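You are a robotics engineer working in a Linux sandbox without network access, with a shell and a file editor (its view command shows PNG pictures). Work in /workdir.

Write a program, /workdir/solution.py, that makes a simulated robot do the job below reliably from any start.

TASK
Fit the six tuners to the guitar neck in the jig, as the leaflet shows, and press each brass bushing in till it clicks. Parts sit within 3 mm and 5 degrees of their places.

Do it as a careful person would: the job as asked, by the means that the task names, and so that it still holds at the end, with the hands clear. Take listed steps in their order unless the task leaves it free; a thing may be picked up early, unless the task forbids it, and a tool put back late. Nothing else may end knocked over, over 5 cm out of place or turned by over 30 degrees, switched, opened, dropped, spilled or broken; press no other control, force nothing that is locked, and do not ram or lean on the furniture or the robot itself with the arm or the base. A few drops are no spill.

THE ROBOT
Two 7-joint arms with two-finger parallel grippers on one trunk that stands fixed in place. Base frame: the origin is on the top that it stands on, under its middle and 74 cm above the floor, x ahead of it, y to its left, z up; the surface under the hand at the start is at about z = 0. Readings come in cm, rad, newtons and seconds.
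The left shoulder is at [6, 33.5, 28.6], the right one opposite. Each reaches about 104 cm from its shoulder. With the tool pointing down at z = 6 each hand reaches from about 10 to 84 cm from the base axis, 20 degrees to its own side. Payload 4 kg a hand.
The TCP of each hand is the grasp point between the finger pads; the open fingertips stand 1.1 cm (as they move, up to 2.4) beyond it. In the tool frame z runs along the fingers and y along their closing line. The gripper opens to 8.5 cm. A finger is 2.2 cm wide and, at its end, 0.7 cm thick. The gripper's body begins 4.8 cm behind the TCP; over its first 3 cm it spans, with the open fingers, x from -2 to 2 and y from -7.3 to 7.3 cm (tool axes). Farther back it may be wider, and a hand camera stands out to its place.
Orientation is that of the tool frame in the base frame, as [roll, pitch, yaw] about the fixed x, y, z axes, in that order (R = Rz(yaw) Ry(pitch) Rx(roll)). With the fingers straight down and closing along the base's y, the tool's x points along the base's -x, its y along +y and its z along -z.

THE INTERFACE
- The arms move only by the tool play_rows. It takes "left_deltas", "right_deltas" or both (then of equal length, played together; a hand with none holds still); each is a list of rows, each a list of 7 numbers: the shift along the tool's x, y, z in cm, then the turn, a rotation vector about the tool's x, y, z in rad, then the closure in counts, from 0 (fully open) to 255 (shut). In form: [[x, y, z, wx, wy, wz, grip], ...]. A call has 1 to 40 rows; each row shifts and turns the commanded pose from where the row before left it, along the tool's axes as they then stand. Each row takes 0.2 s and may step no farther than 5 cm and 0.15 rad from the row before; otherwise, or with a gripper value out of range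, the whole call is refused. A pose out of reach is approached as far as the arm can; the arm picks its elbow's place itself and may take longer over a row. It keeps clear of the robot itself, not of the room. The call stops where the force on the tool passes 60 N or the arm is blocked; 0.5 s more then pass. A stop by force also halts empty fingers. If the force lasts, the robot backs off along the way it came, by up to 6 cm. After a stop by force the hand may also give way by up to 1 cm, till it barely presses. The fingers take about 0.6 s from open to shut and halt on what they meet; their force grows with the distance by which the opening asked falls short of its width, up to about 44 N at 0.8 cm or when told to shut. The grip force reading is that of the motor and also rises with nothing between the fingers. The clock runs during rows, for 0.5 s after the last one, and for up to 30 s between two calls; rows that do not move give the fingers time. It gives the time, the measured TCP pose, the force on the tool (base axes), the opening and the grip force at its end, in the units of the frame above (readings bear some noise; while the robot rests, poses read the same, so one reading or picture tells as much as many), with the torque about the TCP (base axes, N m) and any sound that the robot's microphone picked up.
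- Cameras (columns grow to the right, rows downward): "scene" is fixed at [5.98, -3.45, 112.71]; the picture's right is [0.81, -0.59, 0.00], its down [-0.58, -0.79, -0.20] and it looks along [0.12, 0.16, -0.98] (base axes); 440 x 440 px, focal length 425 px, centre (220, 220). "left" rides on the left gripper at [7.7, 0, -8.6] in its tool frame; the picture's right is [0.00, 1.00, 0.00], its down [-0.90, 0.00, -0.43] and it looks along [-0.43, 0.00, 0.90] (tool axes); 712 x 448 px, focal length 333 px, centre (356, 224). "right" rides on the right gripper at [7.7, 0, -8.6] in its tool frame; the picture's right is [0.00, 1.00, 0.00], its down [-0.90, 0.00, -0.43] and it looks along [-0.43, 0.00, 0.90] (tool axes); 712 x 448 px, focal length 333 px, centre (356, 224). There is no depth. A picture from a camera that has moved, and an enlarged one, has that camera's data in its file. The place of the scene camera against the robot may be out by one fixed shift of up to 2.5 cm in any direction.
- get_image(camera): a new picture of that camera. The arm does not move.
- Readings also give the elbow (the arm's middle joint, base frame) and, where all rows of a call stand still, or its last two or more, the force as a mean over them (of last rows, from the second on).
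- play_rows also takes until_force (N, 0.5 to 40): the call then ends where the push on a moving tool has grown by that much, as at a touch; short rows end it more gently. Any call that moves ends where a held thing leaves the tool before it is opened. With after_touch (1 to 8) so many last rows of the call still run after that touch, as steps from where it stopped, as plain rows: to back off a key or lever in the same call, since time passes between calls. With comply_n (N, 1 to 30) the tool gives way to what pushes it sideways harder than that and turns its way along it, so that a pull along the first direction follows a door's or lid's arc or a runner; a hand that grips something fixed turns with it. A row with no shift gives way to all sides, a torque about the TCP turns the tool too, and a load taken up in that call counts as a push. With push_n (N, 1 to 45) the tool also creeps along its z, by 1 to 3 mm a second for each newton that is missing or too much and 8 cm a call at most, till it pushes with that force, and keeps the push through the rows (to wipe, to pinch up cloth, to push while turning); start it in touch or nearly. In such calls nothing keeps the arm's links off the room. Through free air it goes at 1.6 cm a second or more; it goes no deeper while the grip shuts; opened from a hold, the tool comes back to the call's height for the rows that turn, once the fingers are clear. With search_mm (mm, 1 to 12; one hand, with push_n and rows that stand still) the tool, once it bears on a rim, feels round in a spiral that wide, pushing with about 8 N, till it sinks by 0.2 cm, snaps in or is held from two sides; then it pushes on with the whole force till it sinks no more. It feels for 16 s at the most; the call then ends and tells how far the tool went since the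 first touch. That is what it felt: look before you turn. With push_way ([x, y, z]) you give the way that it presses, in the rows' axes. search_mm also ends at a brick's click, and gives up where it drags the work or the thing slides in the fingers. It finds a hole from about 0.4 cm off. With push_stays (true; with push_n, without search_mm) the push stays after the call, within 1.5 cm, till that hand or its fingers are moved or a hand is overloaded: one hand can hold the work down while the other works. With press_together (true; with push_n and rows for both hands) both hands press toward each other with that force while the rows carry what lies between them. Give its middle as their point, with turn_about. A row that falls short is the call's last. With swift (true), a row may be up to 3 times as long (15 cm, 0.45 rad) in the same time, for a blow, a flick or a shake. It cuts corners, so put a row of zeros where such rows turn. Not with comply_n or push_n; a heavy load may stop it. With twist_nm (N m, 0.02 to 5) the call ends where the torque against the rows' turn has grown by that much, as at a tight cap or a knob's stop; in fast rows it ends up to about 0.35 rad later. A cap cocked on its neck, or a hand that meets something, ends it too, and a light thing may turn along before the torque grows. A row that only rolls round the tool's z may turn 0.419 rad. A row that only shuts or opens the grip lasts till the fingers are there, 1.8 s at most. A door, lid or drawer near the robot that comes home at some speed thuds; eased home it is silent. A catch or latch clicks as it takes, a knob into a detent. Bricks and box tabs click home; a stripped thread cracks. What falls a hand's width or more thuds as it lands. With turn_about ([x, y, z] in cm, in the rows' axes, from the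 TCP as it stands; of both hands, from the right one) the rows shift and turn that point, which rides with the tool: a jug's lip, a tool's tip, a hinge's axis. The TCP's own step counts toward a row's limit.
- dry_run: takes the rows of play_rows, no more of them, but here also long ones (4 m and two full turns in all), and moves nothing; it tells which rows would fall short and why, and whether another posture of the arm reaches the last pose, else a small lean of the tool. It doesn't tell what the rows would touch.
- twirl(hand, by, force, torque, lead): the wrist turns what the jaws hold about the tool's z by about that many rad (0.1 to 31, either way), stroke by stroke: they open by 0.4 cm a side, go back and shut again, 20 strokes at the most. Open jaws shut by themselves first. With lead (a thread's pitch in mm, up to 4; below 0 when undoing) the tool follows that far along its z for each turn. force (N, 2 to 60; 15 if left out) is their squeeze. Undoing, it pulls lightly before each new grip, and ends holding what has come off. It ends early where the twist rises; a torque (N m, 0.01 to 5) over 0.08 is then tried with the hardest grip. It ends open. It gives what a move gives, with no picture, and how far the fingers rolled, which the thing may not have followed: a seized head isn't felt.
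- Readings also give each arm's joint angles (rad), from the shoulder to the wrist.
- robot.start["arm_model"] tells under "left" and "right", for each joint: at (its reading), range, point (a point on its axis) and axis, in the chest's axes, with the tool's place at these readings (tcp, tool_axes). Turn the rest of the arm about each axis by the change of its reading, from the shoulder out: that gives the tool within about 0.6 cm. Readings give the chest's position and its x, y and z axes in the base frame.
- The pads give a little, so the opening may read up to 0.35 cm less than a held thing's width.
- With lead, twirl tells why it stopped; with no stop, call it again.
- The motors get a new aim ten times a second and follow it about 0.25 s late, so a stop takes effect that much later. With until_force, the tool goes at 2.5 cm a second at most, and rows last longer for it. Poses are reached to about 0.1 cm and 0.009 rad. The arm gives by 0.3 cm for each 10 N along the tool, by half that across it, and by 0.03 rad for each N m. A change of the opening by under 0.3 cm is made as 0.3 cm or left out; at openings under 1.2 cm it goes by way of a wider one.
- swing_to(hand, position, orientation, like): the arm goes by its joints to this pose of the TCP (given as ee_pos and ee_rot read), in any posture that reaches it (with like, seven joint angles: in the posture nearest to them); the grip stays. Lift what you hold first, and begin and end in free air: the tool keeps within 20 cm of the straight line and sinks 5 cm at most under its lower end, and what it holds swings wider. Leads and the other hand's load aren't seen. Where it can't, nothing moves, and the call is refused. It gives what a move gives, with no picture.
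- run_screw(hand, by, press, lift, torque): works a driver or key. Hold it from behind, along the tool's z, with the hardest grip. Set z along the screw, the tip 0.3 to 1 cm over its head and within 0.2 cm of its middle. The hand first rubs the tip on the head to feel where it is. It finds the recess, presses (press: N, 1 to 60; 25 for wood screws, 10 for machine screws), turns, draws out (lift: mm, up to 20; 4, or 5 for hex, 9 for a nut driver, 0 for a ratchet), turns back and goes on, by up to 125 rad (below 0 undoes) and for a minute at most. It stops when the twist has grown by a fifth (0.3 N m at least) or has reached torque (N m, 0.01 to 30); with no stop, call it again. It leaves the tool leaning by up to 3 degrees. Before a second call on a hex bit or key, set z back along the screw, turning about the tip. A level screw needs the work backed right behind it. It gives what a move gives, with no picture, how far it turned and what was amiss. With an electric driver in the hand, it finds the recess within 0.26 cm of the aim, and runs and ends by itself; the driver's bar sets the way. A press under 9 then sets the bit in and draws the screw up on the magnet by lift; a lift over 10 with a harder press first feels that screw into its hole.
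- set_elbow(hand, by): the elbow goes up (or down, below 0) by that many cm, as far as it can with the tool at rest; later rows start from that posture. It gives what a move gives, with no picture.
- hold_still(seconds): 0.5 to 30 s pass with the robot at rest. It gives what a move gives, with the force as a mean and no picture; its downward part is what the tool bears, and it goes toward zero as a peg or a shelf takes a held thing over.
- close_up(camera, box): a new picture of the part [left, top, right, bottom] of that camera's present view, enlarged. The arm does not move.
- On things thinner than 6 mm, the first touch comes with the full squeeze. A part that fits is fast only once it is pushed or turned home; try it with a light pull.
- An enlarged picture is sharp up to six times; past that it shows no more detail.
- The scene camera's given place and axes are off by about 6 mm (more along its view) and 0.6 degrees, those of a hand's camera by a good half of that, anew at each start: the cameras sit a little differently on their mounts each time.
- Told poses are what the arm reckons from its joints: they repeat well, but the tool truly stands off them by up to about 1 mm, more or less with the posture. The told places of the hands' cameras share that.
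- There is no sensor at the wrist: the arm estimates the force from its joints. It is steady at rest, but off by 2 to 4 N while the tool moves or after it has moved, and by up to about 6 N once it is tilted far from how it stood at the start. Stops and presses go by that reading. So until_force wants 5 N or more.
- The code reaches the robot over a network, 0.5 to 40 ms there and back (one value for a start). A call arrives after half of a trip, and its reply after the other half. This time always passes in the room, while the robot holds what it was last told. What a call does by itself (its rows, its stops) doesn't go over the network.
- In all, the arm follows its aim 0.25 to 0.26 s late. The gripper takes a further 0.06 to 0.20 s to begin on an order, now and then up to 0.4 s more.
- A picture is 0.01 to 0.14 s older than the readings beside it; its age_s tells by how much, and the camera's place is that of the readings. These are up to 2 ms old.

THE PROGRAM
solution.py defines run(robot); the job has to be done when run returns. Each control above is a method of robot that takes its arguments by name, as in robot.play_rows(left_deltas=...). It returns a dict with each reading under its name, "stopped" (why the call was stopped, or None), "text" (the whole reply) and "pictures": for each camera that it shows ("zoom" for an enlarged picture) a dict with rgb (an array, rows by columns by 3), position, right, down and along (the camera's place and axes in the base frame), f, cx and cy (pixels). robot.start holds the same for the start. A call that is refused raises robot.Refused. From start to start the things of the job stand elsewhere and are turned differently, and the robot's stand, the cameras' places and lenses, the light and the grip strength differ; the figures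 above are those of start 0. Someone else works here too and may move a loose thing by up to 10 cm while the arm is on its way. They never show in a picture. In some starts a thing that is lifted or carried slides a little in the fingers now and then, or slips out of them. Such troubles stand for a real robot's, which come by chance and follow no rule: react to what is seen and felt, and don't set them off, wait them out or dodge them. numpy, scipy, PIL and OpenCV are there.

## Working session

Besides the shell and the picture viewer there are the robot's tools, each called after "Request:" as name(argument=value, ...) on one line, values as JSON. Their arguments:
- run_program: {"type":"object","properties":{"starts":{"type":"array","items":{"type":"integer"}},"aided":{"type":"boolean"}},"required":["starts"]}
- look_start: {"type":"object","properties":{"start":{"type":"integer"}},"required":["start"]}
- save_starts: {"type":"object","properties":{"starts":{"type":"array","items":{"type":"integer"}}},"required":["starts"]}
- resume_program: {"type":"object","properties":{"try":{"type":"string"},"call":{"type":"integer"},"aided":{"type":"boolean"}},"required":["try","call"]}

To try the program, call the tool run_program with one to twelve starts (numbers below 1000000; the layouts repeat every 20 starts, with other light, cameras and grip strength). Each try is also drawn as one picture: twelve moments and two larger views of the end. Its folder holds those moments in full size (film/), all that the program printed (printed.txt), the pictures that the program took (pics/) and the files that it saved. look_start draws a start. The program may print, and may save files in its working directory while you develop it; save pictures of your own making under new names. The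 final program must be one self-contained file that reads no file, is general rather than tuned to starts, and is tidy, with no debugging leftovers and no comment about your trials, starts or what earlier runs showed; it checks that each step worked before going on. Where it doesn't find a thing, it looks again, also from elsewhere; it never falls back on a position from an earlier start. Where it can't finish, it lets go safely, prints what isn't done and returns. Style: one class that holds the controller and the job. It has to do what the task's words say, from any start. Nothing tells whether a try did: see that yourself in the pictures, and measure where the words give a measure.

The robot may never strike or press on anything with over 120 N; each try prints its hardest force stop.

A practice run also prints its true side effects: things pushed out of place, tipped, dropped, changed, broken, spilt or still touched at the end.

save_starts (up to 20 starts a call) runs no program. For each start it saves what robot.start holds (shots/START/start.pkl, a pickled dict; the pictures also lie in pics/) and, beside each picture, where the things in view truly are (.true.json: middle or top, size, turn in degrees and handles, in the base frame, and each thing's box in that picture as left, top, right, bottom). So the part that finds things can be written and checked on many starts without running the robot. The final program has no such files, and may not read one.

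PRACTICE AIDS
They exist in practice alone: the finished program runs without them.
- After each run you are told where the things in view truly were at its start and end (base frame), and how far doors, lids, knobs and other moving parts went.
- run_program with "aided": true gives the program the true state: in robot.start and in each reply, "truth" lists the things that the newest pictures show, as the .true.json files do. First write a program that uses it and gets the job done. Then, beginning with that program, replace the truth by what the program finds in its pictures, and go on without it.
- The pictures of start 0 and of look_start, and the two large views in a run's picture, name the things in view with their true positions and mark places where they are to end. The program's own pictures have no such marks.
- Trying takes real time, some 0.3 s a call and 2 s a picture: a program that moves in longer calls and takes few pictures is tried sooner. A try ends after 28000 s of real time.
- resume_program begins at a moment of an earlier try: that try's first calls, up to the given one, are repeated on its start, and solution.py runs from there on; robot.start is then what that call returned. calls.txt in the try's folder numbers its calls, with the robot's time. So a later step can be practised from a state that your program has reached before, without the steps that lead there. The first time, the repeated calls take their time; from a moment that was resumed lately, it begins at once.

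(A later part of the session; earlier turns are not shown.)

```bash
cd /workdir; cat runs/024_start0/log.txt | tail -80; ls runs/024_start0; tail -30 runs/024_start0/calls.txt; wc -l dev/parts/*
```

```text
plan neck [44.7  14.35 -0.03] y88.3 t0.1 right 0.24 [-27.    -0.     2.92] y180.0 t0.0 t 397
  58 neck [44.78 14.35 -0.06] y88.4 t0.2 0.83
  59 neck [44.75 14.38 -0.06] y88.4 t0.3 0.83
  grip 4.76 [-2.3, 1.1, 0.6] [0.07, -0.36, 0.25]
  lifted 4.76 [-0.8, 2.7, -6.7] [-0.23, -0.08, -0.05] [44.65 14.41  4.98] y88.5 t0.1
  60 jig [32.16 21.09  0.  ] y90.4 t0.2 | [32.12 20.97  0.3 ] y90.3 t0.0 0.6
  61 confirm [34.44 17.1   2.2 ] y-178.7 t0.4 0.73
   lies [-0.04  0.01 -0.  ] y0.9 t0.4 0.73
  62 confirm [34.14 21.13  2.16] y179.9 t1.9 0.73
   lies [ 0.04 -0.03 -0.04] y-0.4 t1.9 0.73
  63 confirm [30.28 25.09  2.19] y1.0 t0.5 0.7
   lies [-0.05  0.01 -0.01] y0.7 t0.5 0.7
  64 confirm [29.89 17.11  2.2 ] y1.5 t0.2 0.77
   lies [-0.07  0.04 -0.  ] y1.2 t0.2 0.77
  65 confirm [30.11 21.1   2.18] y-0.2 t0.3 0.71
   lies [-0.03  0.02 -0.02] y-0.5 t0.3 0.71
  66 confirm [33.91 25.07  2.18] y-178.5 t0.1 0.65
   lies [ 0.05  0.04 -0.03] y1.2 t0.1 0.65
  67 wide [32.23 21.27  7.07] y90.5 t0.9 0.65
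   head [ 0.18 -0.06  0.07] heel [-57.42  -0.27  -0.78]
  68 wide [32.11 21.09  7.08] y90.5 t0.3 0.65
   head [-0.    0.06  0.08] heel [-57.6   -0.13  -0.12]
   down 0 [-0.07  0.03 -0.45] y0.1 t0.1
  69 wide [32.12 21.05  3.17] y90.5 t0.4 0.73
   final head [-0.04  0.04 -0.03] heel [-57.64  -0.13   0.11]
state neck t 445.9
plan bushing [53.3  22.79 -0.  ] y-0.0 t0.0 left 0.31 [-0.    0.    2.83] y-45.0 t0.0 drop 0.0 t 446
  70 examine [53.41 22.91 -0.  ] y-0.0 t0.0 0.78
  71 near [53.41 22.91  0.  ] y-0.0 t0.0 0.8
  grip 1.48 [0.03 0.01 0.01] y0.2 t0.2
  set down [47.15 25.96 -0.01] y-0.1 t0.1
  72 examine [47.15 25.97  0.  ] y-0.0 t0.0 0.8
state b1 t 480.8
b1.state
calls.txt
film
film.png
log.txt
neck.state
o058.jpg
o058.pk
o059.jpg
o059.pk
o060.jpg
o060.pk
o061.jpg
o061.pk
o062.jpg
o062.pk
o063.jpg
o063.pk
o064.jpg
o064.pk
o065.jpg
o065.pk
o066.jpg
o066.pk
o067.jpg
o067.pk
o068.jpg
o068.pk
o069.jpg
o069.pk
o070.jpg
o070.pk
o071.jpg
o071.pk
o072.jpg
o072.pk
pics
printed.txt
solution.py
271 434.8 s play_rows
272 436.0 s play_rows
273 436.0 s get_image
274 436.1 s close_up
275 437.2 s play_rows
276 442.9 s play_rows
277 444.1 s play_rows
278 445.2 s play_rows
279 445.9 s play_rows
280 445.9 s get_image
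281 446.0 s close_up
282 457.4 s swing_to
283 460.8 s swing_to
284 462.4 s play_rows
285 466.4 s swing_to
286 466.5 s close_up
287 467.6 s play_rows
288 468.4 s play_rows
289 468.4 s close_up
290 470.0 s play_rows
291 471.4 s play_rows
292 472.5 s play_rows
293 473.8 s swing_to
294 474.9 s play_rows
295 477.8 s play_rows
296 478.9 s play_rows
297 480.0 s play_rows
298 480.8 s play_rows
299 480.8 s get_image
300 480.9 s close_up
  259 dev/parts/10_head.py
  168 dev/parts/20_shapes.py
   55 dev/parts/25_grips.py
  292 dev/parts/30_vision.py
   17 dev/parts/35_class.py
  235 dev/parts/40_motion.py
  198 dev/parts/50_look.py
  236 dev/parts/60_handle.py
  132 dev/parts/65_neck.py
   52 dev/parts/70_job.py
 1644 total
```

```bash
cd /workdir; cat solution.py; cat dev/dbg.py; cat dev/parts/10_head.py dev/parts/20_shapes.py
```

```text
import sys
sys.path.insert(0,'/workdir/dev')
from dbg import *
def run(robot):
    j=Dbg.load(robot,'/workdir/runs/022_start0/tuners.state')
    old=j.seats; j.list_seats()
    for o,s in zip(old[:6],j.seats): j.occupy(s,o.part)
    j.assemble(7); j.save_state('neck')
    j.fill(j.seats[7]); j.save_state('b1')
import sys,pickle,time,json,glob
sys.path.insert(0,'/workdir/dev')
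import builtins
LOG=open('log.txt','a',1)
_p=builtins.print
def lp(*a,**k):
    _p(*a,file=LOG)
    if a and isinstance(a[0],str) and a[0].startswith(('Setback','Not','The job','REFUSED','state','!')): _p(*a)
import main
from main import *
main.print=lp
print=lp
np.set_printoptions(precision=3,suppress=True,linewidth=170)
def ps(T): return '%s y%.1f t%.1f'%(T[:3,3].round(2),np.degrees(heading(T)),np.degrees(tilt(T)))
main.ps=ps
class Dbg(TunerFitter):
    n=0
    def note(self,tag,v,*things,support=0):
        im=v.rgb.astype(np.uint8).copy()
        for (shape,pose),col in zip(things,[(0,255,255),(0,255,0),(255,0,255),(255,255,0)]*20):
            for p in visible_edges(v,shape,pose).pixels: cv2.circle(im,tuple(np.round(p*16).astype(int).tolist()),10,col,-1,cv2.LINE_AA,4)
        cv2.putText(im,'%d %s %.2f'%(self.n,tag,support),(4,16),0,.55,(255,255,0),1,cv2.LINE_AA)
        cv2.imwrite('o%03d.jpg'%self.n,im[...,::-1],[1,92]); w=dict(vars(v)); w['rgb']=v.rgb.astype(np.uint8); del w['tone']
        pickle.dump((w,[p for _,p in things],tag),open('o%03d.pk'%self.n,'wb'))
        print(' ',self.n,tag,' | '.join(ps(p) for _,p in things),round(support,2)); self.n+=1
    def save_state(self,name):
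        d={k:v for k,v in vars(self).items() if k not in('robot','reading')}
        pickle.dump(d,open(name+'.state','wb')); print('state',name,'t',self.reading['t'])
    @classmethod
    def load(cls,robot,f):
        j=cls.__new__(cls); vars(j).update(pickle.load(open(f,'rb'))); j.robot=robot
        for p in j.parts+j.seats: p.kind={k.name:k for k in (TUNER,BUSHING,NECK)}[p.kind.name]
        j.reading=robot.start
        if 'left_ee_pos' not in j.reading: j.command('hold_still',seconds=.5)
        return j
"""Fit six tuners to a guitar neck in its jig and press the six bushings home.

Lengths are in cm, angles in rad, poses are 4 x 4 matrices in the base frame.
The jig and the neck share one frame: its origin lies under the middle pair of
posts, x runs toward the tip of the head and z is up.  A tuner's origin is under
its post, with the knob toward -x; a bushing's is at the end of its barrel.
"""
from contextlib import suppress
from itertools import product
from types import SimpleNamespace as Record

import cv2
import numpy as np
from scipy.ndimage import gaussian_filter1d
from scipy.optimize import least_squares
from scipy.spatial import ConvexHull
from scipy.spatial.transform import Rotation

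HANDS = ("left", "right")
OTHER = {"left": "right", "right": "left"}
UP = np.array([0.0, 0.0, 1.0])
FULL_OPENING = 8.52
CAMERA_IN_TOOL = np.array([7.7, 0.0, -8.6])
CAMERA_PITCH = 0.4445
HOVER = 6.0
FACING, ANY_WAY = (np.pi, 2.85, -2.85), (0, 0.3, -0.3, np.pi, 2.8, -2.8)
OUTLOOKS = ((16, -10, -0.35, FACING), (-14, -10, 0, ANY_WAY), (16, 32, -0.35, FACING), (-14, 32, 0, ANY_WAY))
PROBES = ((0, 0), (0, 0), (1, 0), (0, 1), (0, -1), (-1, 0), (1, 1), (1, -1), (-1, 1), (-1, -1),
          (2, 0), (0, 2), (0, -2), (-2, 0), (3, 0), (-3, 0))

POSTS = ((-4.0, 2.22), (0.0, 2.02), (4.0, 1.82))
NEST_FLOOR, NEST_TOP = 2.2, 2.7
TUNER_BODY, TUNER_HEIGHT = 1.0, 3.8
NECK_SEAT = NEST_FLOOR + TUNER_BODY
HEAD_TOP, BOARD_TOP = 1.4, 2.6
NUT, HEEL, SCALE_LENGTH = -10.5, -57.6, 64.8
NECK_BALANCE = -27.0
BARREL, BUSHING_HEIGHT = 0.7, 1.1
STEEPEST = 1.08


class Setback(Exception):
    """A step did not work out; the caller may look again and retry."""


# ---------------------------------------------------------------- geometry

def shift(x=0.0, y=0.0, z=0.0):
    pose = np.eye(4)
    pose[:3, 3] = x, y, z
    return pose


def spin(x=0.0, y=0.0, z=0.0):
    pose = np.eye(4)
    pose[:3, :3] = Rotation.from_rotvec([x, y, z]).as_matrix()
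    return pose


def inverse(pose):
    return np.linalg.inv(pose)


def carry(pose, points):
    return np.asarray(points, float) @ pose[:3, :3].T + pose[:3, 3]


def unit(vectors):
    return vectors / np.maximum(np.linalg.norm(vectors, axis=-1, keepdims=True), 1e-9)


def heading(pose):
    return np.arctan2(pose[1, 0], pose[0, 0])


def tilt(pose):
    return np.arccos(np.clip(pose[2, 2], -1, 1))


def wrap(angle):
    return (angle + np.pi) % (2 * np.pi) - np.pi


def turn_between(first, second):
    """Rotation vector from the first pose to the second, in the first one's axes."""
    return Rotation.from_matrix(first[:3, :3].T @ second[:3, :3]).as_rotvec()


def distance(first, second):
    return np.linalg.norm(first[:3, 3] - second[:3, 3])


def levelled(pose, z=0.0):
    return shift(*pose[:2, 3], z) @ spin(z=heading(pose))


def rolled_like(pose, model):
    """The pose turned about its own z so as to be as like the model as can be."""
    m = inverse(pose) @ model
    return pose @ spin(z=np.arctan2(m[1, 0] - m[0, 1], m[0, 0] + m[1, 1]))


def pointing_down(yaw, lean=0.0):
    """Tool orientation; at yaw 0 the camera is on the -x side, and a lean raises it."""
    return spin(z=yaw) @ spin(y=np.pi + lean)


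def camera_over(target, reach, yaw, slant=0.0):
    """Tool pose whose camera looks at the target from that far, slanted off the vertical."""
    return (shift(*target) @ pointing_down(yaw, -slant) @ shift(z=-reach)
            @ spin(y=CAMERA_PITCH) @ shift(*-CAMERA_IN_TOOL))


def fingertip(opening):
    """How far the fingertips stand beyond the TCP."""
    return 2.41 - 5.7 + np.sqrt(5.7 ** 2 - (opening / 2 - 0.61) ** 2)


def block(pose, low, high, radius=0.0):
    """An obstacle: a box between two corners in the given frame, grown by a radius."""
    low, high = np.array(low, float), np.array(high, float)
    return pose @ shift(*(low + high) / 2), (high - low) / 2, radius


def boxes(*corners):
    return [block(np.eye(4), low, high) for low, high in corners]


def placed(pose, blocks, margin=0.0):
    return [(pose @ middle, half, radius + margin) for middle, half, radius in blocks]


def capsule(first, second, radius):
    along = np.array(second, float) - first
    pose = shift(*first) @ spin(z=np.arctan2(along[1], along[0])) @ spin(y=np.arccos(unit(along)[2]))
    return block(pose, (0, 0, 0), (0, 0, np.linalg.norm(along)), radius)


def gaps(points, radii, blocks):
    """Distance from each ball to the nearest of the blocks."""
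    flat = points.reshape(-1, 3)
    nearest = np.full(len(flat), 99.0)
    for pose, half, radius in blocks:
        out = np.abs((flat - pose[:3, 3]) @ pose[:3, :3]) - half
        away = np.sqrt((np.maximum(out, 0) ** 2).sum(1)) + np.minimum(out.max(1), 0)
        nearest = np.minimum(nearest, away - radius)
    return nearest.reshape(points.shape[:-1]) - radii


def nearby(blocks, point, radius):
    return [item for item in blocks if gaps(point[None], radius, [item])[0] < 0]


def hand_balls(opening):
    """The hand as balls (x, y, z, radius) in the tool frame, margins included."""
    tip, half = fingertip(opening), opening / 2
    balls = [(0, 0, -z, 4.6) for z in (12, 15, 18, 21)] + [(0, 0, -z, 5.2) for z in (25, 28)]
    balls += [(-4.2, 0, -9.3, 2.2), (-4.2, 0, -11, 2.2), (8.1, 0, -9.9, 2.5), (5.3, 0, -11.6, 1.6)]
    balls += [(5.8, y, -15.1, 2.7) for y in (-3, 0, 3)]
    for side in (-1, 1):
        balls += [(x, side * (half + 0.35), tip - 0.35, 0.35) for x in (-0.75, 0, 0.75)]
        balls += [(x, side * (half + 0.35), tip - 0.1, 0.1) for x in (-1.0, 1.0)]
        balls += [(x, side * (half + 0.65), tip - z, 0.75) for x in (-0.5, 0.5) for z in (1.25, 2.2, 3.2)]
        lower = np.array([0, side * (half + 2.3), tip - 5.2, 1.7])
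        upper = np.array([0, side * (5.3 + 0.08 * opening), -6.7 - 0.2 * opening, 1.7])
        balls += [(0, side * (half + 0.9), tip - 4.8, 1.7), lower, (lower + upper) / 2, upper]
        balls += [(0, side * 1.8, -7.3, 2.7)]
    return np.array(balls, float)


# -------------------------------------------------------------- kinematics

def read_arm(start, hand):
    model = start["arm_model"][hand]
    chest = shift(*start["chest position"])
    chest[:3, :3] = np.array(start["chest axes"]).T
    tool = shift(*model["tcp"])
    tool[:3, :3] = Rotation.from_matrix(np.array(model["tool_axes"]).T).as_matrix()
    arm = Record(at=np.array(model["at"]), limits=np.array(model["range"]), tool=chest @ tool,
                 points=carry(chest, model["point"]), axes=unit(np.array(model["axis"]) @ chest[:3, :3].T))
    arm.upright, arm.joints, arm.signs = (item[0] for item in forward(arm, np.zeros((1, 7))))
    return arm


def forward(arm, postures):
    """Tool poses, joint places and joint axes for rows of joint angles."""
    pose = np.tile(np.eye(4), (len(postures), 1, 1))
    points, axes = [], []
    for angles, point, axis in zip((postures - arm.at).T, arm.points, arm.axes):
        points.append(pose[:, :3, :3] @ point + pose[:, :3, 3])
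        axes.append(pose[:, :3, :3] @ axis)
        step = np.tile(np.eye(4), (len(postures), 1, 1))
        step[:, :3, :3] = Rotation.from_rotvec(angles[:, None] * axis).as_matrix()
        step[:, :3, 3] = point - step[:, :3, :3] @ point
        pose = pose @ step
    return pose @ arm.tool, np.stack(points, 1), np.stack(axes, 1)


def follow(arm, postures, goal, rounds=4):
    """Change the postures as little as possible to bring the tool to the goal; keep those that get there."""
    for _ in range(rounds):
        poses, points, axes = forward(arm, postures)
        jacobian = np.concatenate([np.cross(axes, poses[:, None, :3, 3] - points) / 100, axes], 2)
        turn = Rotation.from_matrix(goal[:3, :3] @ poses[:, :3, :3].transpose(0, 2, 1)).as_rotvec()
        error = np.concatenate([(goal[:3, 3] - poses[:, :3, 3]) / 100, turn], 1)[..., None]
        gram = jacobian.transpose(0, 2, 1) @ jacobian + 2e-5 * np.eye(6)
        postures = postures + (jacobian @ np.linalg.solve(gram, error))[..., 0]
    miss = np.linalg.norm(forward(arm, postures)[0][:, :3, 3] - goal[:3, 3], axis=1)
    inside = (postures > arm.limits[:, 0] + 0.04) & (postures < arm.limits[:, 1] - 0.04)
    return postures, inside.all(1) & (miss < 0.1)


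def postures_for(arm, goal):
    """Joint angles that reach the goal, over a range of elbow places."""
    shoulder = arm.joints[1]
    upper, fore, hand = np.diff([*arm.joints[1::2, 2], arm.upright[2, 3]])
    line = carry(goal, (0, 0, -hand)) - shoulder
    span = np.linalg.norm(line)
    if not 20 < span < upper + fore - 1:
        return np.zeros((0, 7))
    line /= span
    bend = np.arccos((span ** 2 - upper ** 2 - fore ** 2) / (2 * upper * fore))
    rise = np.arccos((upper ** 2 + span ** 2 - fore ** 2) / (2 * upper * span))
    above = unit(UP - line[2] * line)
    swivel = np.radians([1, -12, 12, -25, 25, -40, 40, -55, 55])[:, None]
    out = np.cos(swivel) * above + np.sin(swivel) * np.cross(line, above)
    along, hinge = np.cos(rise) * line + np.sin(rise) * out, np.cross(out, line)
    elbow = Rotation.from_matrix(np.stack([np.cross(hinge, along), hinge, along], 2))
    wrist = (elbow * Rotation.from_euler("y", bend)).inv() * Rotation.from_matrix(goal[:3, :3] @ arm.upright[:3, :3].T)
    seeds = np.column_stack([ball_angles(elbow), np.full(len(swivel), bend), ball_angles(wrist)])
    for first in (0, 4):
        flipped = seeds.copy()
        flipped[:, first:first + 3] = flipped[:, first:first + 3] * (1, -1, 1) + (np.pi, 0, np.pi)
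        seeds = np.vstack([seeds, flipped])
    seeds[:, ::2] *= np.sign(arm.signs[::2, 2])
    seeds = wrap(seeds)
    seeds = seeds[(np.abs(seeds[:, 2]) < 1.7) & (np.abs(seeds[:, 4]) < 2.0)]
    if not len(seeds):
        return seeds
    postures, good = follow(arm, seeds, goal)
    return postures[good]


def ball_angles(rotations):
    """Angles about z, y and z that make up the rotations."""
    m = rotations.as_matrix()
    return np.column_stack([np.arctan2(m[:, 1, 2], m[:, 0, 2]), np.arccos(np.clip(m[:, 2, 2], -1, 1)),
                            np.arctan2(m[:, 2, 1], -m[:, 2, 0])])


def strain(postures):
    """How awkward postures are: twisted, near a joint's end or near a singularity."""
    q = np.abs(postures)
    return (q[..., 2] ** 2 + 0.5 * q[..., 4] ** 2 + 0.5 * (postures[..., 5] < 0)
            + 4 * np.maximum(0, q[..., 6] - 2.6) + 5 * np.maximum(0, q[..., 3] - 2.35)
            + 4 * np.maximum(0, 0.3 - q[..., 5]) + 3 * np.maximum(0, 0.6 - q[..., 3])
            + 3 * np.maximum(0, q[..., 5] - 1.8))


# ------------------------------------------------------------------ shapes

def edge_rows(first, second, one_face, other_face, sharp, step):
    """Points along an edge: place, direction, its two faces' normals, sharpness and length.

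    An edge shows only on the outline (sharpness 0), with its first face (1) or with either (2).
    """
    length = np.linalg.norm(second - first)
    count = int(length / step) + 1
    places = first + np.outer((np.arange(count) + 0.5) / count, second - first)
    rest = np.r_[(second - first) / length, one_face, other_face, sharp, length / count]
    return np.hstack([places, np.tile(rest, (count, 1))])


def solid(corners, step=0.15, creases=False):
    """Edges and bounding planes of a convex body."""
    hull = ConvexHull(corners)
    rows = []
    for face, (vertices, neighbours) in enumerate(zip(hull.simplices, hull.neighbors)):
        for k, other in enumerate(neighbours):
            normals = hull.equations[[face, other], :3]
            if face < other and normals[0] @ normals[1] < 0.9999:
                sharp = 2 * (creases and np.abs(normals[:, 2]).max() > 0.999)
                rows.append(edge_rows(*hull.points[np.delete(vertices, k)], *normals, sharp, step))
    return np.vstack(rows), np.unique(hull.equations.round(5), axis=0)


def contour(points, z, step=0.15, face=1, sharp=True):
    """Edges along a level line; the material lies to its left, under (or, face -1, over) it."""
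    points = np.column_stack([points, np.full(len(points), z)])
    return np.vstack([edge_rows(a, b, face * UP, unit(np.cross(b - a, UP)), sharp, step)
                      for a, b in zip(points, points[1:])]), None


def circle(radius, x=0.0, y=0.0, sides=24):
    angles = np.linspace(0, 2 * np.pi, sides + 1)
    return np.column_stack([x + radius * np.cos(angles), y + radius * np.sin(angles)])


def lathe(*rings):
    return np.vstack([np.column_stack([circle(radius)[1:], np.full(24, z)]) for radius, z in rings])


def slab(half_outline, bottom, top, bevel):
    """Corners of a bevelled plate that is symmetric about its x axis."""
    outline = np.vstack([half_outline, np.array(half_outline) * (1, -1)])
    middle = (outline.min(0) + outline.max(0)) / 2
    inner = middle + (outline - middle) * (1 - 2 * bevel / np.ptp(outline, axis=0))
    levels = ((inner, bottom), (outline, bottom + bevel), (outline, top - bevel), (inner, top))
    return np.vstack([np.column_stack([ring, np.full(len(ring), z)]) for ring, z in levels])


def box_corners(low, high):
    return np.array([np.where(pick, high, low) for pick in np.ndindex(2, 2, 2)], float)


def make_shape(pieces, red=False):
    edges = np.vstack([rows for rows, _ in pieces])
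    owner = np.concatenate([np.full(len(rows), k) for k, (rows, _) in enumerate(pieces)])
    return Record(edges=edges, owner=owner, red=red, solids=[planes for _, planes in pieces],
                  centre=(edges[:, :3].min(0) + edges[:, :3].max(0)) / 2)


def post_piece(bottom):
    rows, planes = solid(lathe((0.3, bottom), (0.3, 3.63), (0.205, TUNER_HEIGHT)), creases=True)
    return rows[rows[:, 2] > bottom + 0.01], planes


def tuner_shape():
    body = [(-1.29, 0.82), (-1.25, 0.9), (-1.17, 0.94), (0.34, 0.94), (0.58, 0.89), (0.79, 0.75), (0.93, 0.54), (0.98, 0.3)]
    knob = [(-2.54, 0.62), (-2.61, 0.7), (-3.39, 0.9), (-3.64, 0.89), (-3.87, 0.77), (-4.02, 0.57), (-4.08, 0.32)]
    shaft = carry(shift(z=0.5) @ spin(y=np.pi / 2), lathe((0.31, -2.6), (0.31, -1.2)))
    return make_shape([solid(slab(body, 0, 0.98, 0), creases=True), solid(slab(knob, 0.23, 0.77, 0.15)), solid(shaft),
                       solid(lathe((0.46, 0.9), (0.46, 1.4), (0.3, 1.6))), post_piece(1.5)])


def bushing_shape():
    return make_shape([solid(lathe((0.41, 0), (0.47, 0.08), (0.47, BARREL + 0.1))),
                       solid(lathe((0.75, BARREL), (0.75, 1.02), (0.6, 1.08), (0.33, BUSHING_HEIGHT))),
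                       contour(circle(0.32)[::-1], BUSHING_HEIGHT + 0.01), contour(circle(0.32)[::-1], -0.01, face=-1)])


def nest_shape():
    lines = [[(6.5, -3.9), (6.5, 3.9)], [(-6.5, 3.9), (-6.5, -3.9)]]
    half = [[(b, 4.2), (a, 4.2)] for a, b in ((-6.2, -4.7), (-3.3, -0.7), (0.7, 3.3), (4.7, 6.2))]
    for x, y in POSTS:
        half += [[(x + 1.01, y + 0.9), (x + 1.01, y - 0.5)], [(x + 0.6, y - 1.01), (x - 0.6, y - 1.01)],
                 [(x - 1.01, y - 0.5), (x - 1.01, y + 0.9)]]
    lines += half + [np.array(line)[::-1] * (1, -1) for line in half]
    return make_shape([contour(line, z, 0.2, face, False) for line in lines
                       for z, face in ((NEST_TOP, 1), (NEST_FLOOR, -1))], red=True)


def head_pieces():
    rim = [(-8.8, -2.45), (-7.7, -3.0), (-6.7, -3.7), (6.5, -3.08), (8.15, 0.8), (7.0, 3.05), (-6.7, 3.7), (-7.7, 3.0), (-8.8, 2.45)]
    return [contour(rim, HEAD_TOP, 0.3)] + [contour(circle(0.5, x, side * y)[::-1], HEAD_TOP)
                                            for x, y in POSTS for side in (-1, 1)]


def neck_half_width(x):
    return np.interp(x, (HEEL, NUT), (2.8, 2.15))


def inlay_dots():
    frets = NUT - SCALE_LENGTH * (1 - 2 ** (-np.arange(22) / 12))
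    places = [(3, 0), (5, 0), (7, 0), (9, 0), (12, -1), (12, 1), (15, 0), (17, 0), (19, 0)]
    return np.array([((frets[k - 1] + frets[k]) / 2, y, BOARD_TOP) for k, y in places])


def neck_shape():
    board = [(x, side * neck_half_width(x)) for x, side in ((NUT, 1), (HEEL, 1), (HEEL, -1), (NUT, -1))]
    return make_shape(head_pieces() + [contour(board, BOARD_TOP, 0.6)]
                      + [contour(circle(0.3, x, y, 12), BOARD_TOP) for x, y, _ in DOTS])


def plate_shape(first, last, half_width, z):
    return make_shape([contour([(last, -half_width), (last, half_width), (first, half_width),
                                (first, -half_width), (last, -half_width)], z, 0.6)])


def fixtures():
    """What stands round the jig: shape, blocks, and where to begin looking for it, in the bench's frame."""
    lean = spin(y=0.52)
    panel, shelf = ((0, -21, 0), (0.3, 21, 31)), ((0, -19, 0), (19.2, 19, 18))
    shelf_shape = make_shape([solid(box_corners(*shelf), 1.0, creases=True)])
    pins = [((x - 0.25, -0.25, 0), (x + 0.25, 0.25, 1.5)) for x in np.linspace(-11.25, 11.25, 6)]
    return [
        Record(shape=make_shape([solid(carry(lean, box_corners(*panel)), 1.0)]), pose=shift(24, 7), leeway=9.0, margin=9.0,
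               turns=np.radians(np.arange(-8, 9, 2)),
               blocks=[block(lean, *panel)] + boxes(((8, -21, 0), (19.5, 21, 13)), ((15, -21, 0), (19.5, 21, 26)))),
        Record(shape=shelf_shape, pose=shift(23.5, 55), leeway=3.0, margin=3.0, turns=[0], blocks=boxes(shelf)),
        Record(shape=shelf_shape, pose=shift(23.5, -41), leeway=3.0, margin=3.0, turns=[0],
               blocks=boxes(shelf, ((1.5, -10, 0), (19.2, 12, 24)))),
        Record(shape=plate_shape(-13.5, 13.5, 1.8, 0.8), pose=shift(-10, 3) @ spin(z=np.pi / 2), leeway=2.5, margin=0.0,
               turns=[0], blocks=boxes(((-13.5, -1.8, 0), (13.5, 1.8, 0.8)), *pins))]


DOTS = inlay_dots()
NEST_CORNERS = np.array([(x, y, NEST_TOP) for x in (-6.5, 6.5) for y in (-4.2, 4.2)])
NEST_SHAPE, JIG_SHAPE = nest_shape(), plate_shape(HEEL, 7.5, 4.7, 1.2)
HEAD_SHAPE, POST_SHAPE = make_shape(head_pieces()), make_shape([post_piece(TUNER_BODY + HEAD_TOP)])
JIG_BLOCKS = boxes(((HEEL, -4.7, 0), (7.5, 4.7, 1.2)), ((-6.5, -4.2, 0), (6.5, 4.2, NEST_TOP)),
                   ((-56.1, -4, 0), (-51.1, 4, NECK_SEAT)), ((-54, -3.7, 0), (-53.2, 3.7, 4.7)))
TABLE = boxes(((-200, -200, -50), (200, 200, 0)))

# holds: height along the axis, width there, and how far the fingertips may reach past it.
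# rests: the ways a part can lie, each with the number of headings to try.
# rim, release: heights over its seat where a part first meets it, and to which it is lowered.
TUNER = Record(
    name="tuner", shape=tuner_shape(), count=6, mark=(-3.3, 0, 0.5), balance=(-0.5, 0, 0.8), span=4.8,
    holds=[(2.9, 0.6, (0.9, 0.5, 0.25))], rim=NEST_TOP - NEST_FLOOR, release=-0.5, play=0.05,
    rests=[(np.eye(4), 24), (shift(z=0.94) @ spin(x=np.pi / 2), 24), (shift(z=0.94) @ spin(x=-np.pi / 2), 24),
           (shift(z=3.15) @ spin(y=0.68) @ spin(x=np.pi), 24)],
    blocks=boxes(((-4.1, -0.95, 0), (1, 0.95, TUNER_BODY)), ((-0.3, -0.3, 0), (0.3, 0.3, TUNER_HEIGHT))),
    balls=np.array([(x, y, 0.5, 0.55) for x in (-3.6, -2.4, -0.9, 0.5) for y in (-0.45, 0.45)] + [(0, 0, 3.3, 0.5)]))
BUSHING = Record(
    name="bushing", shape=bushing_shape(), count=6, mark=(0, 0, 0.7), balance=(0, 0, 0.7), span=2.0,
    holds=[(0.87, 1.5, (0.45, 0.3, 0.15)), (0.25, 0.95, (0.35, 0.2, 0.1))],
    rim=TUNER_HEIGHT - TUNER_BODY - HEAD_TOP + BARREL, release=1.2, play=0.1,
    rests=[(np.eye(4), 1), (shift(z=0.75) @ spin(x=np.pi / 2), 18), (shift(z=BUSHING_HEIGHT) @ spin(x=np.pi), 1)],
    blocks=boxes(((-0.7, -0.7, 0), (0.7, 0.7, BUSHING_HEIGHT))), balls=np.array([(0, 0, 0.7, 0.75)]))
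NECK = Record(
    name="neck", shape=neck_shape(), count=1,
    blocks=boxes(((-9, -3.7, 0), (8.1, 3.7, HEAD_TOP)), ((-33, -2.45, 0), (-9, 2.45, 2.7)), ((HEEL, -2.8, 0), (-33, 2.8, 2.7))),
    balls=np.array([(x, y, 1.4, 1.6) for x in np.linspace(HEEL + 1.3, 6.8, 22)
                    for y in ((-1.5, 1.5) if x < NUT else (-2.4, 0, 2.4))]))
```

```bash
cd /workdir; cat dev/parts/25_grips.py dev/parts/30_vision.py dev/parts/35_class.py
```

```text
def grips_for(part):
    """Ways to hold a tuner or bushing as it lies, the best first.

    The jaws close level and square to the part's axis.  Each way has tool poses in the
    part's frame, from a deep and central hold to one by the fingertips' corner.
    """
    up = part.pose[2, :3]
    standing = abs(up[2]) > 0.95
    yaws = np.radians(np.arange(-180, 180, 15)) if standing else wrap(np.arctan2(up[1], up[0]) + np.array([0, np.pi]))
    solids = [planes for planes in part.kind.shape.solids if planes is not None]
    grips = []
    for z, width, bites in part.kind.holds:
        tip = fingertip(width)
        pads = [(x, side * (width / 2 + 0.09), tip - back)
                for x in np.linspace(-1.1, 1.1, 9) for side in (-1, 1) for back in np.arange(0, 2, 0.3)]
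        for lean in np.radians(np.arange(-180, 180, 10 if standing else 6)):
            for yaw in yaws:
                turned = pointing_down(yaw, lean)
                if slant(part.pose @ turned) > STEEPEST:
                    continue
                poses = [shift(z=z) @ turned @ shift(aside, 0, bite - tip)
                         for aside in (0, 0.35, -0.35, 0.6, -0.6) for bite in bites]
                hidden = 0.25 * yaw ** 2 if part.kind is TUNER else 1.5 - width
                grips.append(Record(poses=poses, pads=pads, solids=solids, width=width,
                                    cost=slant_cost(part.pose @ turned) + hidden))
    return sorted(grips, key=lambda grip: grip.cost)


def pads_free(grip, pose):
    """Whether the pads meet the part only where it has the grip's width."""
    points = carry(pose, grip.pads)
    return all((points @ planes[:, :3].T + planes[:, 3]).max(1).min() > 0.07 for planes in grip.solids)


def slant(tool):
    return np.pi - tilt(tool)


def slant_cost(tool):
    return 1.25 * slant(tool) ** 2 + 0.3 * slant(tool)


def hand_room(tool, opening, blocks):
    """How far the hand stays from the blocks at the pose, and on its way there and back."""
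    balls = hand_balls(opening)
    points = np.array([carry(step, balls[:, :3]) for step in (tool, shift(z=2) @ tool, tool @ shift(z=-2.5))])
    return (gaps(points, balls[:, 3], blocks) - np.clip(-0.15 * balls[:, 2], 0, 0.5)).min()


def drop_height(tool, width):
    """How far the tool has to stay above the pose to keep its fingertips off the table."""
    corners = [(x, 0, fingertip(width)) for x in (-1.1, 1.1)]
    return max(0.0, 0.1 - carry(tool, corners)[:, 2].min())


# ------------------------------------------------------------------ vision

def aim(view, mount):
    """Set the view's camera pose from the told one and the correction of its mount."""
    view.pose = view.told @ shift(*mount[:3]) @ spin(*mount[3:])
    view.eye = view.pose[:3, 3]
    return view


def make_view(picture, mount, tool, opening):
    told = shift(*picture["position"])
    told[:3, :3] = Rotation.from_matrix(np.column_stack([picture[k] for k in ("right", "down", "along")])).as_matrix()
    rgb = picture["rgb"].astype(np.float32)
    tip, half = fingertip(opening), opening / 2
    fingers = [((-1.25, half - 0.05, tip - 4), (1.25, half + 0.9, tip + 0.15)),
               ((-1.25, half - 0.05, tip - 4), (1.25, half + 1.5, tip - 0.4)),
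               ((-2.1, half - 0.6, tip - 8), (2.1, half + 3.8, tip - 3.3))]
    covers = [ConvexHull(carry(tool, box_corners(*corners) * (1, side, 1))).equations[:, :]
              for corners in fingers for side in (-1, 1)]
    return aim(Record(rgb=rgb, tone=np.log(rgb + 20), told=told, f=picture["f"], covers=covers,
                      centre=np.array([picture["cx"], picture["cy"]]) - 0.5, size=np.array(rgb.shape[1::-1])), mount)


def project(view, points):
    local = (np.asarray(points, float) - view.eye) @ view.pose[:3, :3]
    return view.centre + view.f * local[..., :2] / np.maximum(local[..., 2:], 0.1)


def ground(view, pixels, z):
    """Where the rays through the pixels meet the level z."""
    pixels = np.asarray(pixels, float)
    rays = np.concatenate([(pixels - view.centre) / view.f, np.ones_like(pixels[..., :1])], -1) @ view.pose[:3, :3].T
    return view.eye + rays * (z - view.eye[2]) / np.minimum(rays[..., 2:], -1e-3)


def screened(points, eye, planes):
    """Whether a convex body lies between the points and the eye."""
    start = points @ planes[:, :3].T + planes[:, 3] + 0.01
    slope = (eye - points) @ planes[:, :3].T
    share = -start / np.where(np.abs(slope) < 1e-9, 1e-9, slope)
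    return np.where(slope < 0, share, 0).max(1).clip(0) < np.where(slope >= 0, share, 1).min(1).clip(None, 1)


def in_sight(view, points, border=3):
    pixels = project(view, points)
    seen = ((pixels > border) & (pixels < view.size - 1 - border)).all(1)
    for planes in view.covers:
        seen[seen] = ~screened(points[seen], view.eye, planes)
    return seen


def covered_by(view, *things):
    """The view, knowing that things (shape, pose) hide what is behind them."""
    more = [planes @ inverse(pose) for shape, pose in things for planes in shape.solids if planes is not None]
    return Record(**{**vars(view), "covers": view.covers + more})


def visible_edges(view, shape, pose):
    """The shape's edges that show in the view: places, pixels, outward normals there, and lengths."""
    eye = carry(inverse(pose), view.eye)
    toward = eye - shape.edges[:, :3]
    one, other = ((toward * shape.edges[:, k:k + 3]).sum(1) > 0 for k in (6, 9))
    keep = np.choose(shape.edges[:, 12].astype(int), [one != other, one, one | other])
    edges, owner = shape.edges[keep], shape.owner[keep]
    keep = np.ones(len(edges), bool)
    for k, planes in enumerate(shape.solids):
        if planes is not None:
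            keep &= (owner == k) | ~screened(edges[:, :3], eye, planes)
    keep[keep] = in_sight(view, carry(pose, edges[keep, :3]))
    edges = edges[keep]
    points = carry(pose, edges[:, :3])
    pixels = project(view, points)
    along = project(view, carry(pose, edges[:, :3] + 0.01 * edges[:, 3:6])) - pixels
    outward = project(view, carry(pose, edges[:, :3] + 0.01 * (edges[:, 6:9] + edges[:, 9:12]))) - pixels
    normals = unit(along[:, ::-1] * (1, -1))
    normals *= np.where((normals * outward).sum(1) < 0, -1, 1)[:, None]
    scale = view.f / ((points - view.eye) @ view.pose[:3, 2])
    lengths = edges[:, 13] * np.linalg.norm(along, axis=1) / (0.01 * scale)
    return Record(points=points, pixels=pixels, normals=normals, scale=scale, lengths=lengths)


def sample(image, pixels):
    pixels = np.asarray(pixels, np.float32)
    return cv2.remap(image, pixels[..., 0], pixels[..., 1], cv2.INTER_LINEAR, borderMode=cv2.BORDER_REPLICATE)


def redness(rgb):
    return (rgb[..., 0] - rgb[..., 1]) / (rgb[..., 0] + rgb[..., 1] + 10)


def edge_offsets(view, edges, reach, red):
    """For each model edge, the offsets (cm) and strengths (0 to 1) of the clearest picture edges near it."""
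    scale = np.median(edges.scale)
    blur = max(0.8, min(0.1 * reach, 0.03) * scale)
    steps = np.arange(-int(reach * scale + 3 * blur + 2), int(reach * scale + 3 * blur + 3))
    pixels = edges.pixels[:, None] + steps[:, None] * edges.normals[:, None]
    along = edges.normals[:, None, ::-1] * (1, -1) * max(1.0, 0.022 * scale)
    profile = np.mean([sample(view.rgb if red else view.tone, pixels + k * along) for k in range(-2, 3)], axis=0)
    if red:
        slope = np.maximum(-gaussian_filter1d(redness(profile), blur, axis=1, order=1), 0) * blur
    else:
        slope = np.linalg.norm(gaussian_filter1d(profile, blur, axis=1, order=1), axis=2) * blur
    before, here, after = slope[:, :-2], slope[:, 1:-1], slope[:, 2:]
    peaks = np.where((here >= before) & (here > after), here, 0)
    offsets = steps[1:-1] + 0.5 * (before - after) / np.minimum(before - 2 * here + after, -1e-9)
    order = np.argsort(-peaks, axis=1)[:, :4]
    peaks = np.take_along_axis(peaks, order, 1)
    strength = peaks ** 2 / (peaks ** 2 + 0.04 ** 2) * (peaks / np.maximum(peaks[:, :1], 1e-9)) ** 0.5
    return np.take_along_axis(offsets, order, 1) / edges.scale[:, None], strength


def fit(views, shape, pose, slack, reach=0.3, origin=None):
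    """Refine a pose till the shape's edges lie on the pictures'.

    slack says how far it may be from the origin pose: sideways, up, in tilt and in turn.
    Returns the pose and the share of its visible edges that the pictures bear out.
    """
    origin = pose if origin is None else origin
    stiffness = np.diag(np.array(slack, float)[[0, 0, 1, 2, 2, 3]] ** -2.0)
    for stage in (reach, reach, reach / 2, max(reach / 4, 0.1), 0.08, 0.08):
        centre = carry(pose, shape.centre)
        gathered = []
        for view in views:
            edges = visible_edges(view, shape, pose)
            if len(edges.points) >= 8:
                local = (edges.points - view.eye) @ view.pose[:3, :3]
                push = np.column_stack([edges.normals, -(edges.normals * local[:, :2]).sum(1) / local[:, 2]])
                push = push @ view.pose[:3, :3].T
                gathered.append((np.hstack([push, np.cross(edges.points - centre, push)]), edges.lengths,
                                 np.maximum(0.018, 0.6 / edges.scale), *edge_offsets(view, edges, stage, shape.red)))
        if not gathered:
            return pose, 0.0
        rows, lengths, grain, offsets, strength = (np.concatenate(item) for item in zip(*gathered))
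        moved = np.r_[centre - carry(origin, shape.centre), origin[:3, :3] @ turn_between(origin, pose)]
        change = np.zeros(6)
        for share in (0.6, 0.45, 0.35, 0.25):
            spread = np.maximum(share * stage, grain)[:, None]
            pull = strength * np.exp(-0.5 * ((offsets - (rows @ change)[:, None]) / spread) ** 2)
            wanted = (pull * offsets).sum(1) / np.maximum(pull.sum(1), 1e-9)
            weight = pull.sum(1) / (pull.sum(1) + 0.15) * lengths / (0.3 * spread[:, 0] ** 2)
            change = np.linalg.solve(rows.T @ (rows * weight[:, None]) + stiffness,
                                     rows.T @ (weight * wanted) - stiffness @ moved)
        pose = shift(*centre + change[:3]) @ spin(*change[3:]) @ shift(*-centre) @ pose
    support = (strength * np.exp(-0.5 * ((offsets - (rows @ change)[:, None]) / (1.5 * grain[:, None])) ** 2)).max(1)
    return pose, float(support @ lengths / lengths.sum())


def edge_maps(view, shrink):
    """Edge strength in eight directions, in a reduced picture."""
    tone = cv2.GaussianBlur(cv2.resize(view.tone, None, fx=shrink, fy=shrink, interpolation=cv2.INTER_AREA), (0, 0), 0.7)
    dx, dy = (cv2.Sobel(tone, cv2.CV_32F, *order, scale=0.125) for order in ((1, 0), (0, 1)))
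    size = np.sqrt((dx ** 2 + dy ** 2).sum(2)) + 1e-6
    maps = []
    for angle in np.arange(8) * np.pi / 8:
        share = np.linalg.norm(dx * np.cos(angle) + dy * np.sin(angle), axis=2) / size
        strength = (size ** 2 / (size ** 2 + 0.05 ** 2) * share ** 8).astype(np.float32)
        maps.append(cv2.GaussianBlur(strength, (0, 0), 0.8))
    return np.array(maps)


def search(views, shape, poses, radius, keep=3):
    """Slide each of the poses about, level, within the radius; return those that match the pictures best."""
    centre = carry(poses[0], shape.centre)
    step = max(0.07, radius / 20)
    steps = np.arange(-radius, radius + 1e-6, step)
    slides = np.array([(x, y, 0) for x in steps for y in steps if np.hypot(x, y) <= radius])
    shrinks = [min(1.0, np.linalg.norm(centre - view.eye) / (view.f * step)) for view in views]
    maps = [np.pad(edge_maps(view, shrink), ((0, 0), (1, 1), (1, 1))) for view, shrink in zip(views, shrinks)]
    found = []
    for pose in poses:
        total, length = np.zeros(len(slides)), 1.0
        for view, shrink, strength in zip(views, shrinks, maps):
            edges = visible_edges(view, shape, pose)
            cells = (project(view, edges.points[:, None] + slides) + 0.5) * shrink + 1
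            x, y = np.clip(cells.astype(int), 0, np.array(strength.shape[:0:-1]) - 1).transpose(2, 0, 1)
            bins = np.round(np.arctan2(edges.normals[:, 1], edges.normals[:, 0]) * 8 / np.pi).astype(int) % 8
            total += edges.lengths @ strength[bins[:, None], y, x]
            length += edges.lengths.sum()
        found.append((total.max() / length, shift(*slides[total.argmax()]) @ pose))
    return [pose for _, pose in sorted(found, key=lambda item: -item[0])[:keep]]


def locate(views, shape, poses, radius, slack, keep=3):
    """Search, then refine; return the best pose and its support."""
    fits = [fit(views, shape, pose, slack, max(0.2, radius / 10)) for pose in search(views, shape, poses, radius, keep)]
    return max(fits, key=lambda item: item[1])


def blobs(mask, least=1):
    """Pixel lists of the mask's connected patches."""
    count, labels, stats, _ = cv2.connectedComponentsWithStats(mask.astype(np.uint8))
    return [np.argwhere(labels[y:y + h, x:x + w] == k)[:, ::-1] + (x, y)
            for k, (x, y, w, h, area) in enumerate(stats) if k and area >= least]


def rectangle(points):
    """Pose, length and width of the smallest rectangle around points on a level."""
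    centre, sides, angle = cv2.minAreaRect(points[:, :2].astype(np.float32))
    return shift(*centre) @ spin(z=np.radians(angle + 90 * (sides[1] > sides[0]))), max(sides), min(sides)


def nest_guesses(view):
    """Poses of the red patches that have the nest's size."""
    for patch in blobs(redness(cv2.GaussianBlur(view.rgb, (0, 0), 1)) > 0.36, 400):
        pose, length, width = rectangle(ground(view, patch, NEST_TOP))
        if abs(length - 13) < 1.2 and abs(width - 8.4) < 1.2:
            yield pose


def spots(image, size):
    """How far each pixel rises above its surroundings, in patches up to that size (px) every way."""
    rises = []
    for angle in np.arange(8) * np.pi / 8:
        line = np.zeros((2 * int(size / 2) + 1,) * 2, np.uint8)
        ends = np.round(len(line) // 2 * (1 + np.outer((-1, 1), (np.cos(angle), np.sin(angle))))).astype(int)
        rises.append(cv2.morphologyEx(image, cv2.MORPH_TOPHAT, cv2.line(line, *ends.tolist(), 1)))
    return np.min(rises, axis=0)


def neck_guess(view, level=0.0):
    """The level pose that puts most of the neck's inlay dots on white spots, if enough of them match."""
    scale = view.f / (view.eye[2] - level)
    blue = cv2.GaussianBlur(view.tone[..., 2], (0, 0), 0.12 * scale)
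    rise = spots(blue, 1.2 * scale + 2)
    y, x = np.nonzero((rise > 0.35) & (blue == cv2.dilate(blue, np.ones((int(0.6 * scale) | 1,) * 2))))
    pixels = np.column_stack([x, y])[np.argsort(-rise[y, x])[:120]]
    found = ground(view, pixels, level + BOARD_TOP) @ (1, 1j, 0)
    model = DOTS @ (1, 1j, 0)
    best = (3, None)
    for i, j in ((0, 2), (1, 3), (2, 6), (3, 7), (6, 8)):
        turns = (found - found[:, None]) / (model[j] - model[i])
        for first, second in np.argwhere(np.abs(np.abs(turns) - 1) < 0.04):
            turn = turns[first, second]
            misses = np.abs(found[first] + (model - model[i]) * turn - found[:, None]).min(0)
            score = np.exp(-(misses / 0.35) ** 2).sum()
            if score > best[0]:
                anchor = found[first] - model[i] * turn / abs(turn)
                best = score, shift(anchor.real, anchor.imag, level) @ spin(z=np.angle(turn))
    return best


def settle_neck(view, pose):
    """Refine the pose of the neck at rest; it is level unless the picture clearly says otherwise."""
    flat = fit([view], NECK.shape, pose, (1, 0.01, 0.001, 0.03), 0.6)
    free = fit([view], NECK.shape, pose, (1, 1, 0.05, 0.03), 0.8)
    return max(flat, (free[0], free[1] - 0.08), key=lambda item: item[1])


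def part_spots(view, kind):
    """Pixels that look like a tuner's black knob or like brass, the likeliest first."""
    shrink = min(1.0, 8 * view.eye[2] / view.f)
    scale = shrink * view.f / view.eye[2]
    tone = cv2.resize(view.tone, None, fx=shrink, fy=shrink, interpolation=cv2.INTER_AREA)
    tone = cv2.GaussianBlur(tone, (0, 0), 0.1 * scale)
    red, green, blue = tone.transpose(2, 0, 1)
    if kind is TUNER:
        rise = spots(-tone.max(2), 3.2 * scale) - 1.5 * np.maximum(red - green - np.median(red - green), 0)
    else:
        rise = spots(green - blue, 2.8 * scale)
    rise = cv2.GaussianBlur(rise, (0, 0), 0.35 * scale)
    y, x = np.nonzero((rise > 0.21) & (rise == cv2.dilate(rise, np.ones((int(1.6 * scale) | 1,) * 2))))
    return (np.column_stack([x, y])[np.argsort(-rise[y, x])] + 0.5) / shrink - 0.5


def resting_poses(view, pixel, kind, blocks):
    """For each way to lie, the poses on top of the blocks that put the part's mark at the pixel."""
    levels = {round(middle[2, 3] + half[2], 1) for middle, half, _ in blocks if half[:2].min() > 1}
    for rest, count in kind.rests:
        mark = carry(rest, kind.mark)
        turned = [spin(z=2 * np.pi * k / count) @ shift(*-mark) @ rest for k in range(count)]
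        options = [(level, shift(*ground(view, pixel, level + mark[2])) @ pose)
                   for level in levels if level < 7 for pose in turned]
        feet = np.array([(*carry(pose, kind.balance)[:2], level) for level, pose in options])
        poses = [pose for (_, pose), gap in zip(options, gaps(feet, 0, blocks)) if abs(gap) < 0.3]
        if poses:
            yield poses


def settle(views, kind, pose):
    """Refine a loose part's pose; it leaves its level or tips only where the pictures clearly say so."""
    turn = 0.001 if kind is BUSHING and abs(pose[2, 2]) > 0.95 else 0.3
    flat = fit(views, kind.shape, pose, (1, 0.005, 0.003, turn), 0.2)
    free = fit(views, kind.shape, pose, (1, 0.3, 0.3, turn), 0.4)
    return max(flat, (free[0], free[1] - 0.1), key=lambda item: item[1])


def identify(view, kind, groups):
    """The best of the groups of likely poses, refined, and its support."""
    fits = [settle([view], kind, pose) for poses in groups for pose in search([view], kind.shape, poses, 0.9, 2)]
    return max(fits, key=lambda item: item[1], default=(None, 0.0))


class TunerFitter:
    """Controls both arms and does the job."""

    def __init__(self, robot):
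        self.robot, self.reading = robot, robot.start
        self.arms = {hand: read_arm(robot.start, hand) for hand in HANDS}
        self.aimed = {hand: self.tool(hand) for hand in HANDS}
        self.closure = dict.fromkeys(HANDS, 0)
        self.mount = {hand: np.zeros(6) for hand in HANDS}
        self.lens = {}
        for hand in HANDS:
            view = make_view(robot.start["pictures"][hand], self.mount[hand], self.tool(hand), FULL_OPENING)
            self.lens[hand] = Record(place=inverse(self.tool(hand)) @ view.told, f=view.f, centre=view.centre, size=view.size)
        self.jig = self.held = self.clue = None
        self.fixtures, self.parts, self.seats, self.duds = [], [], [], []
        self.clicks = 0
```

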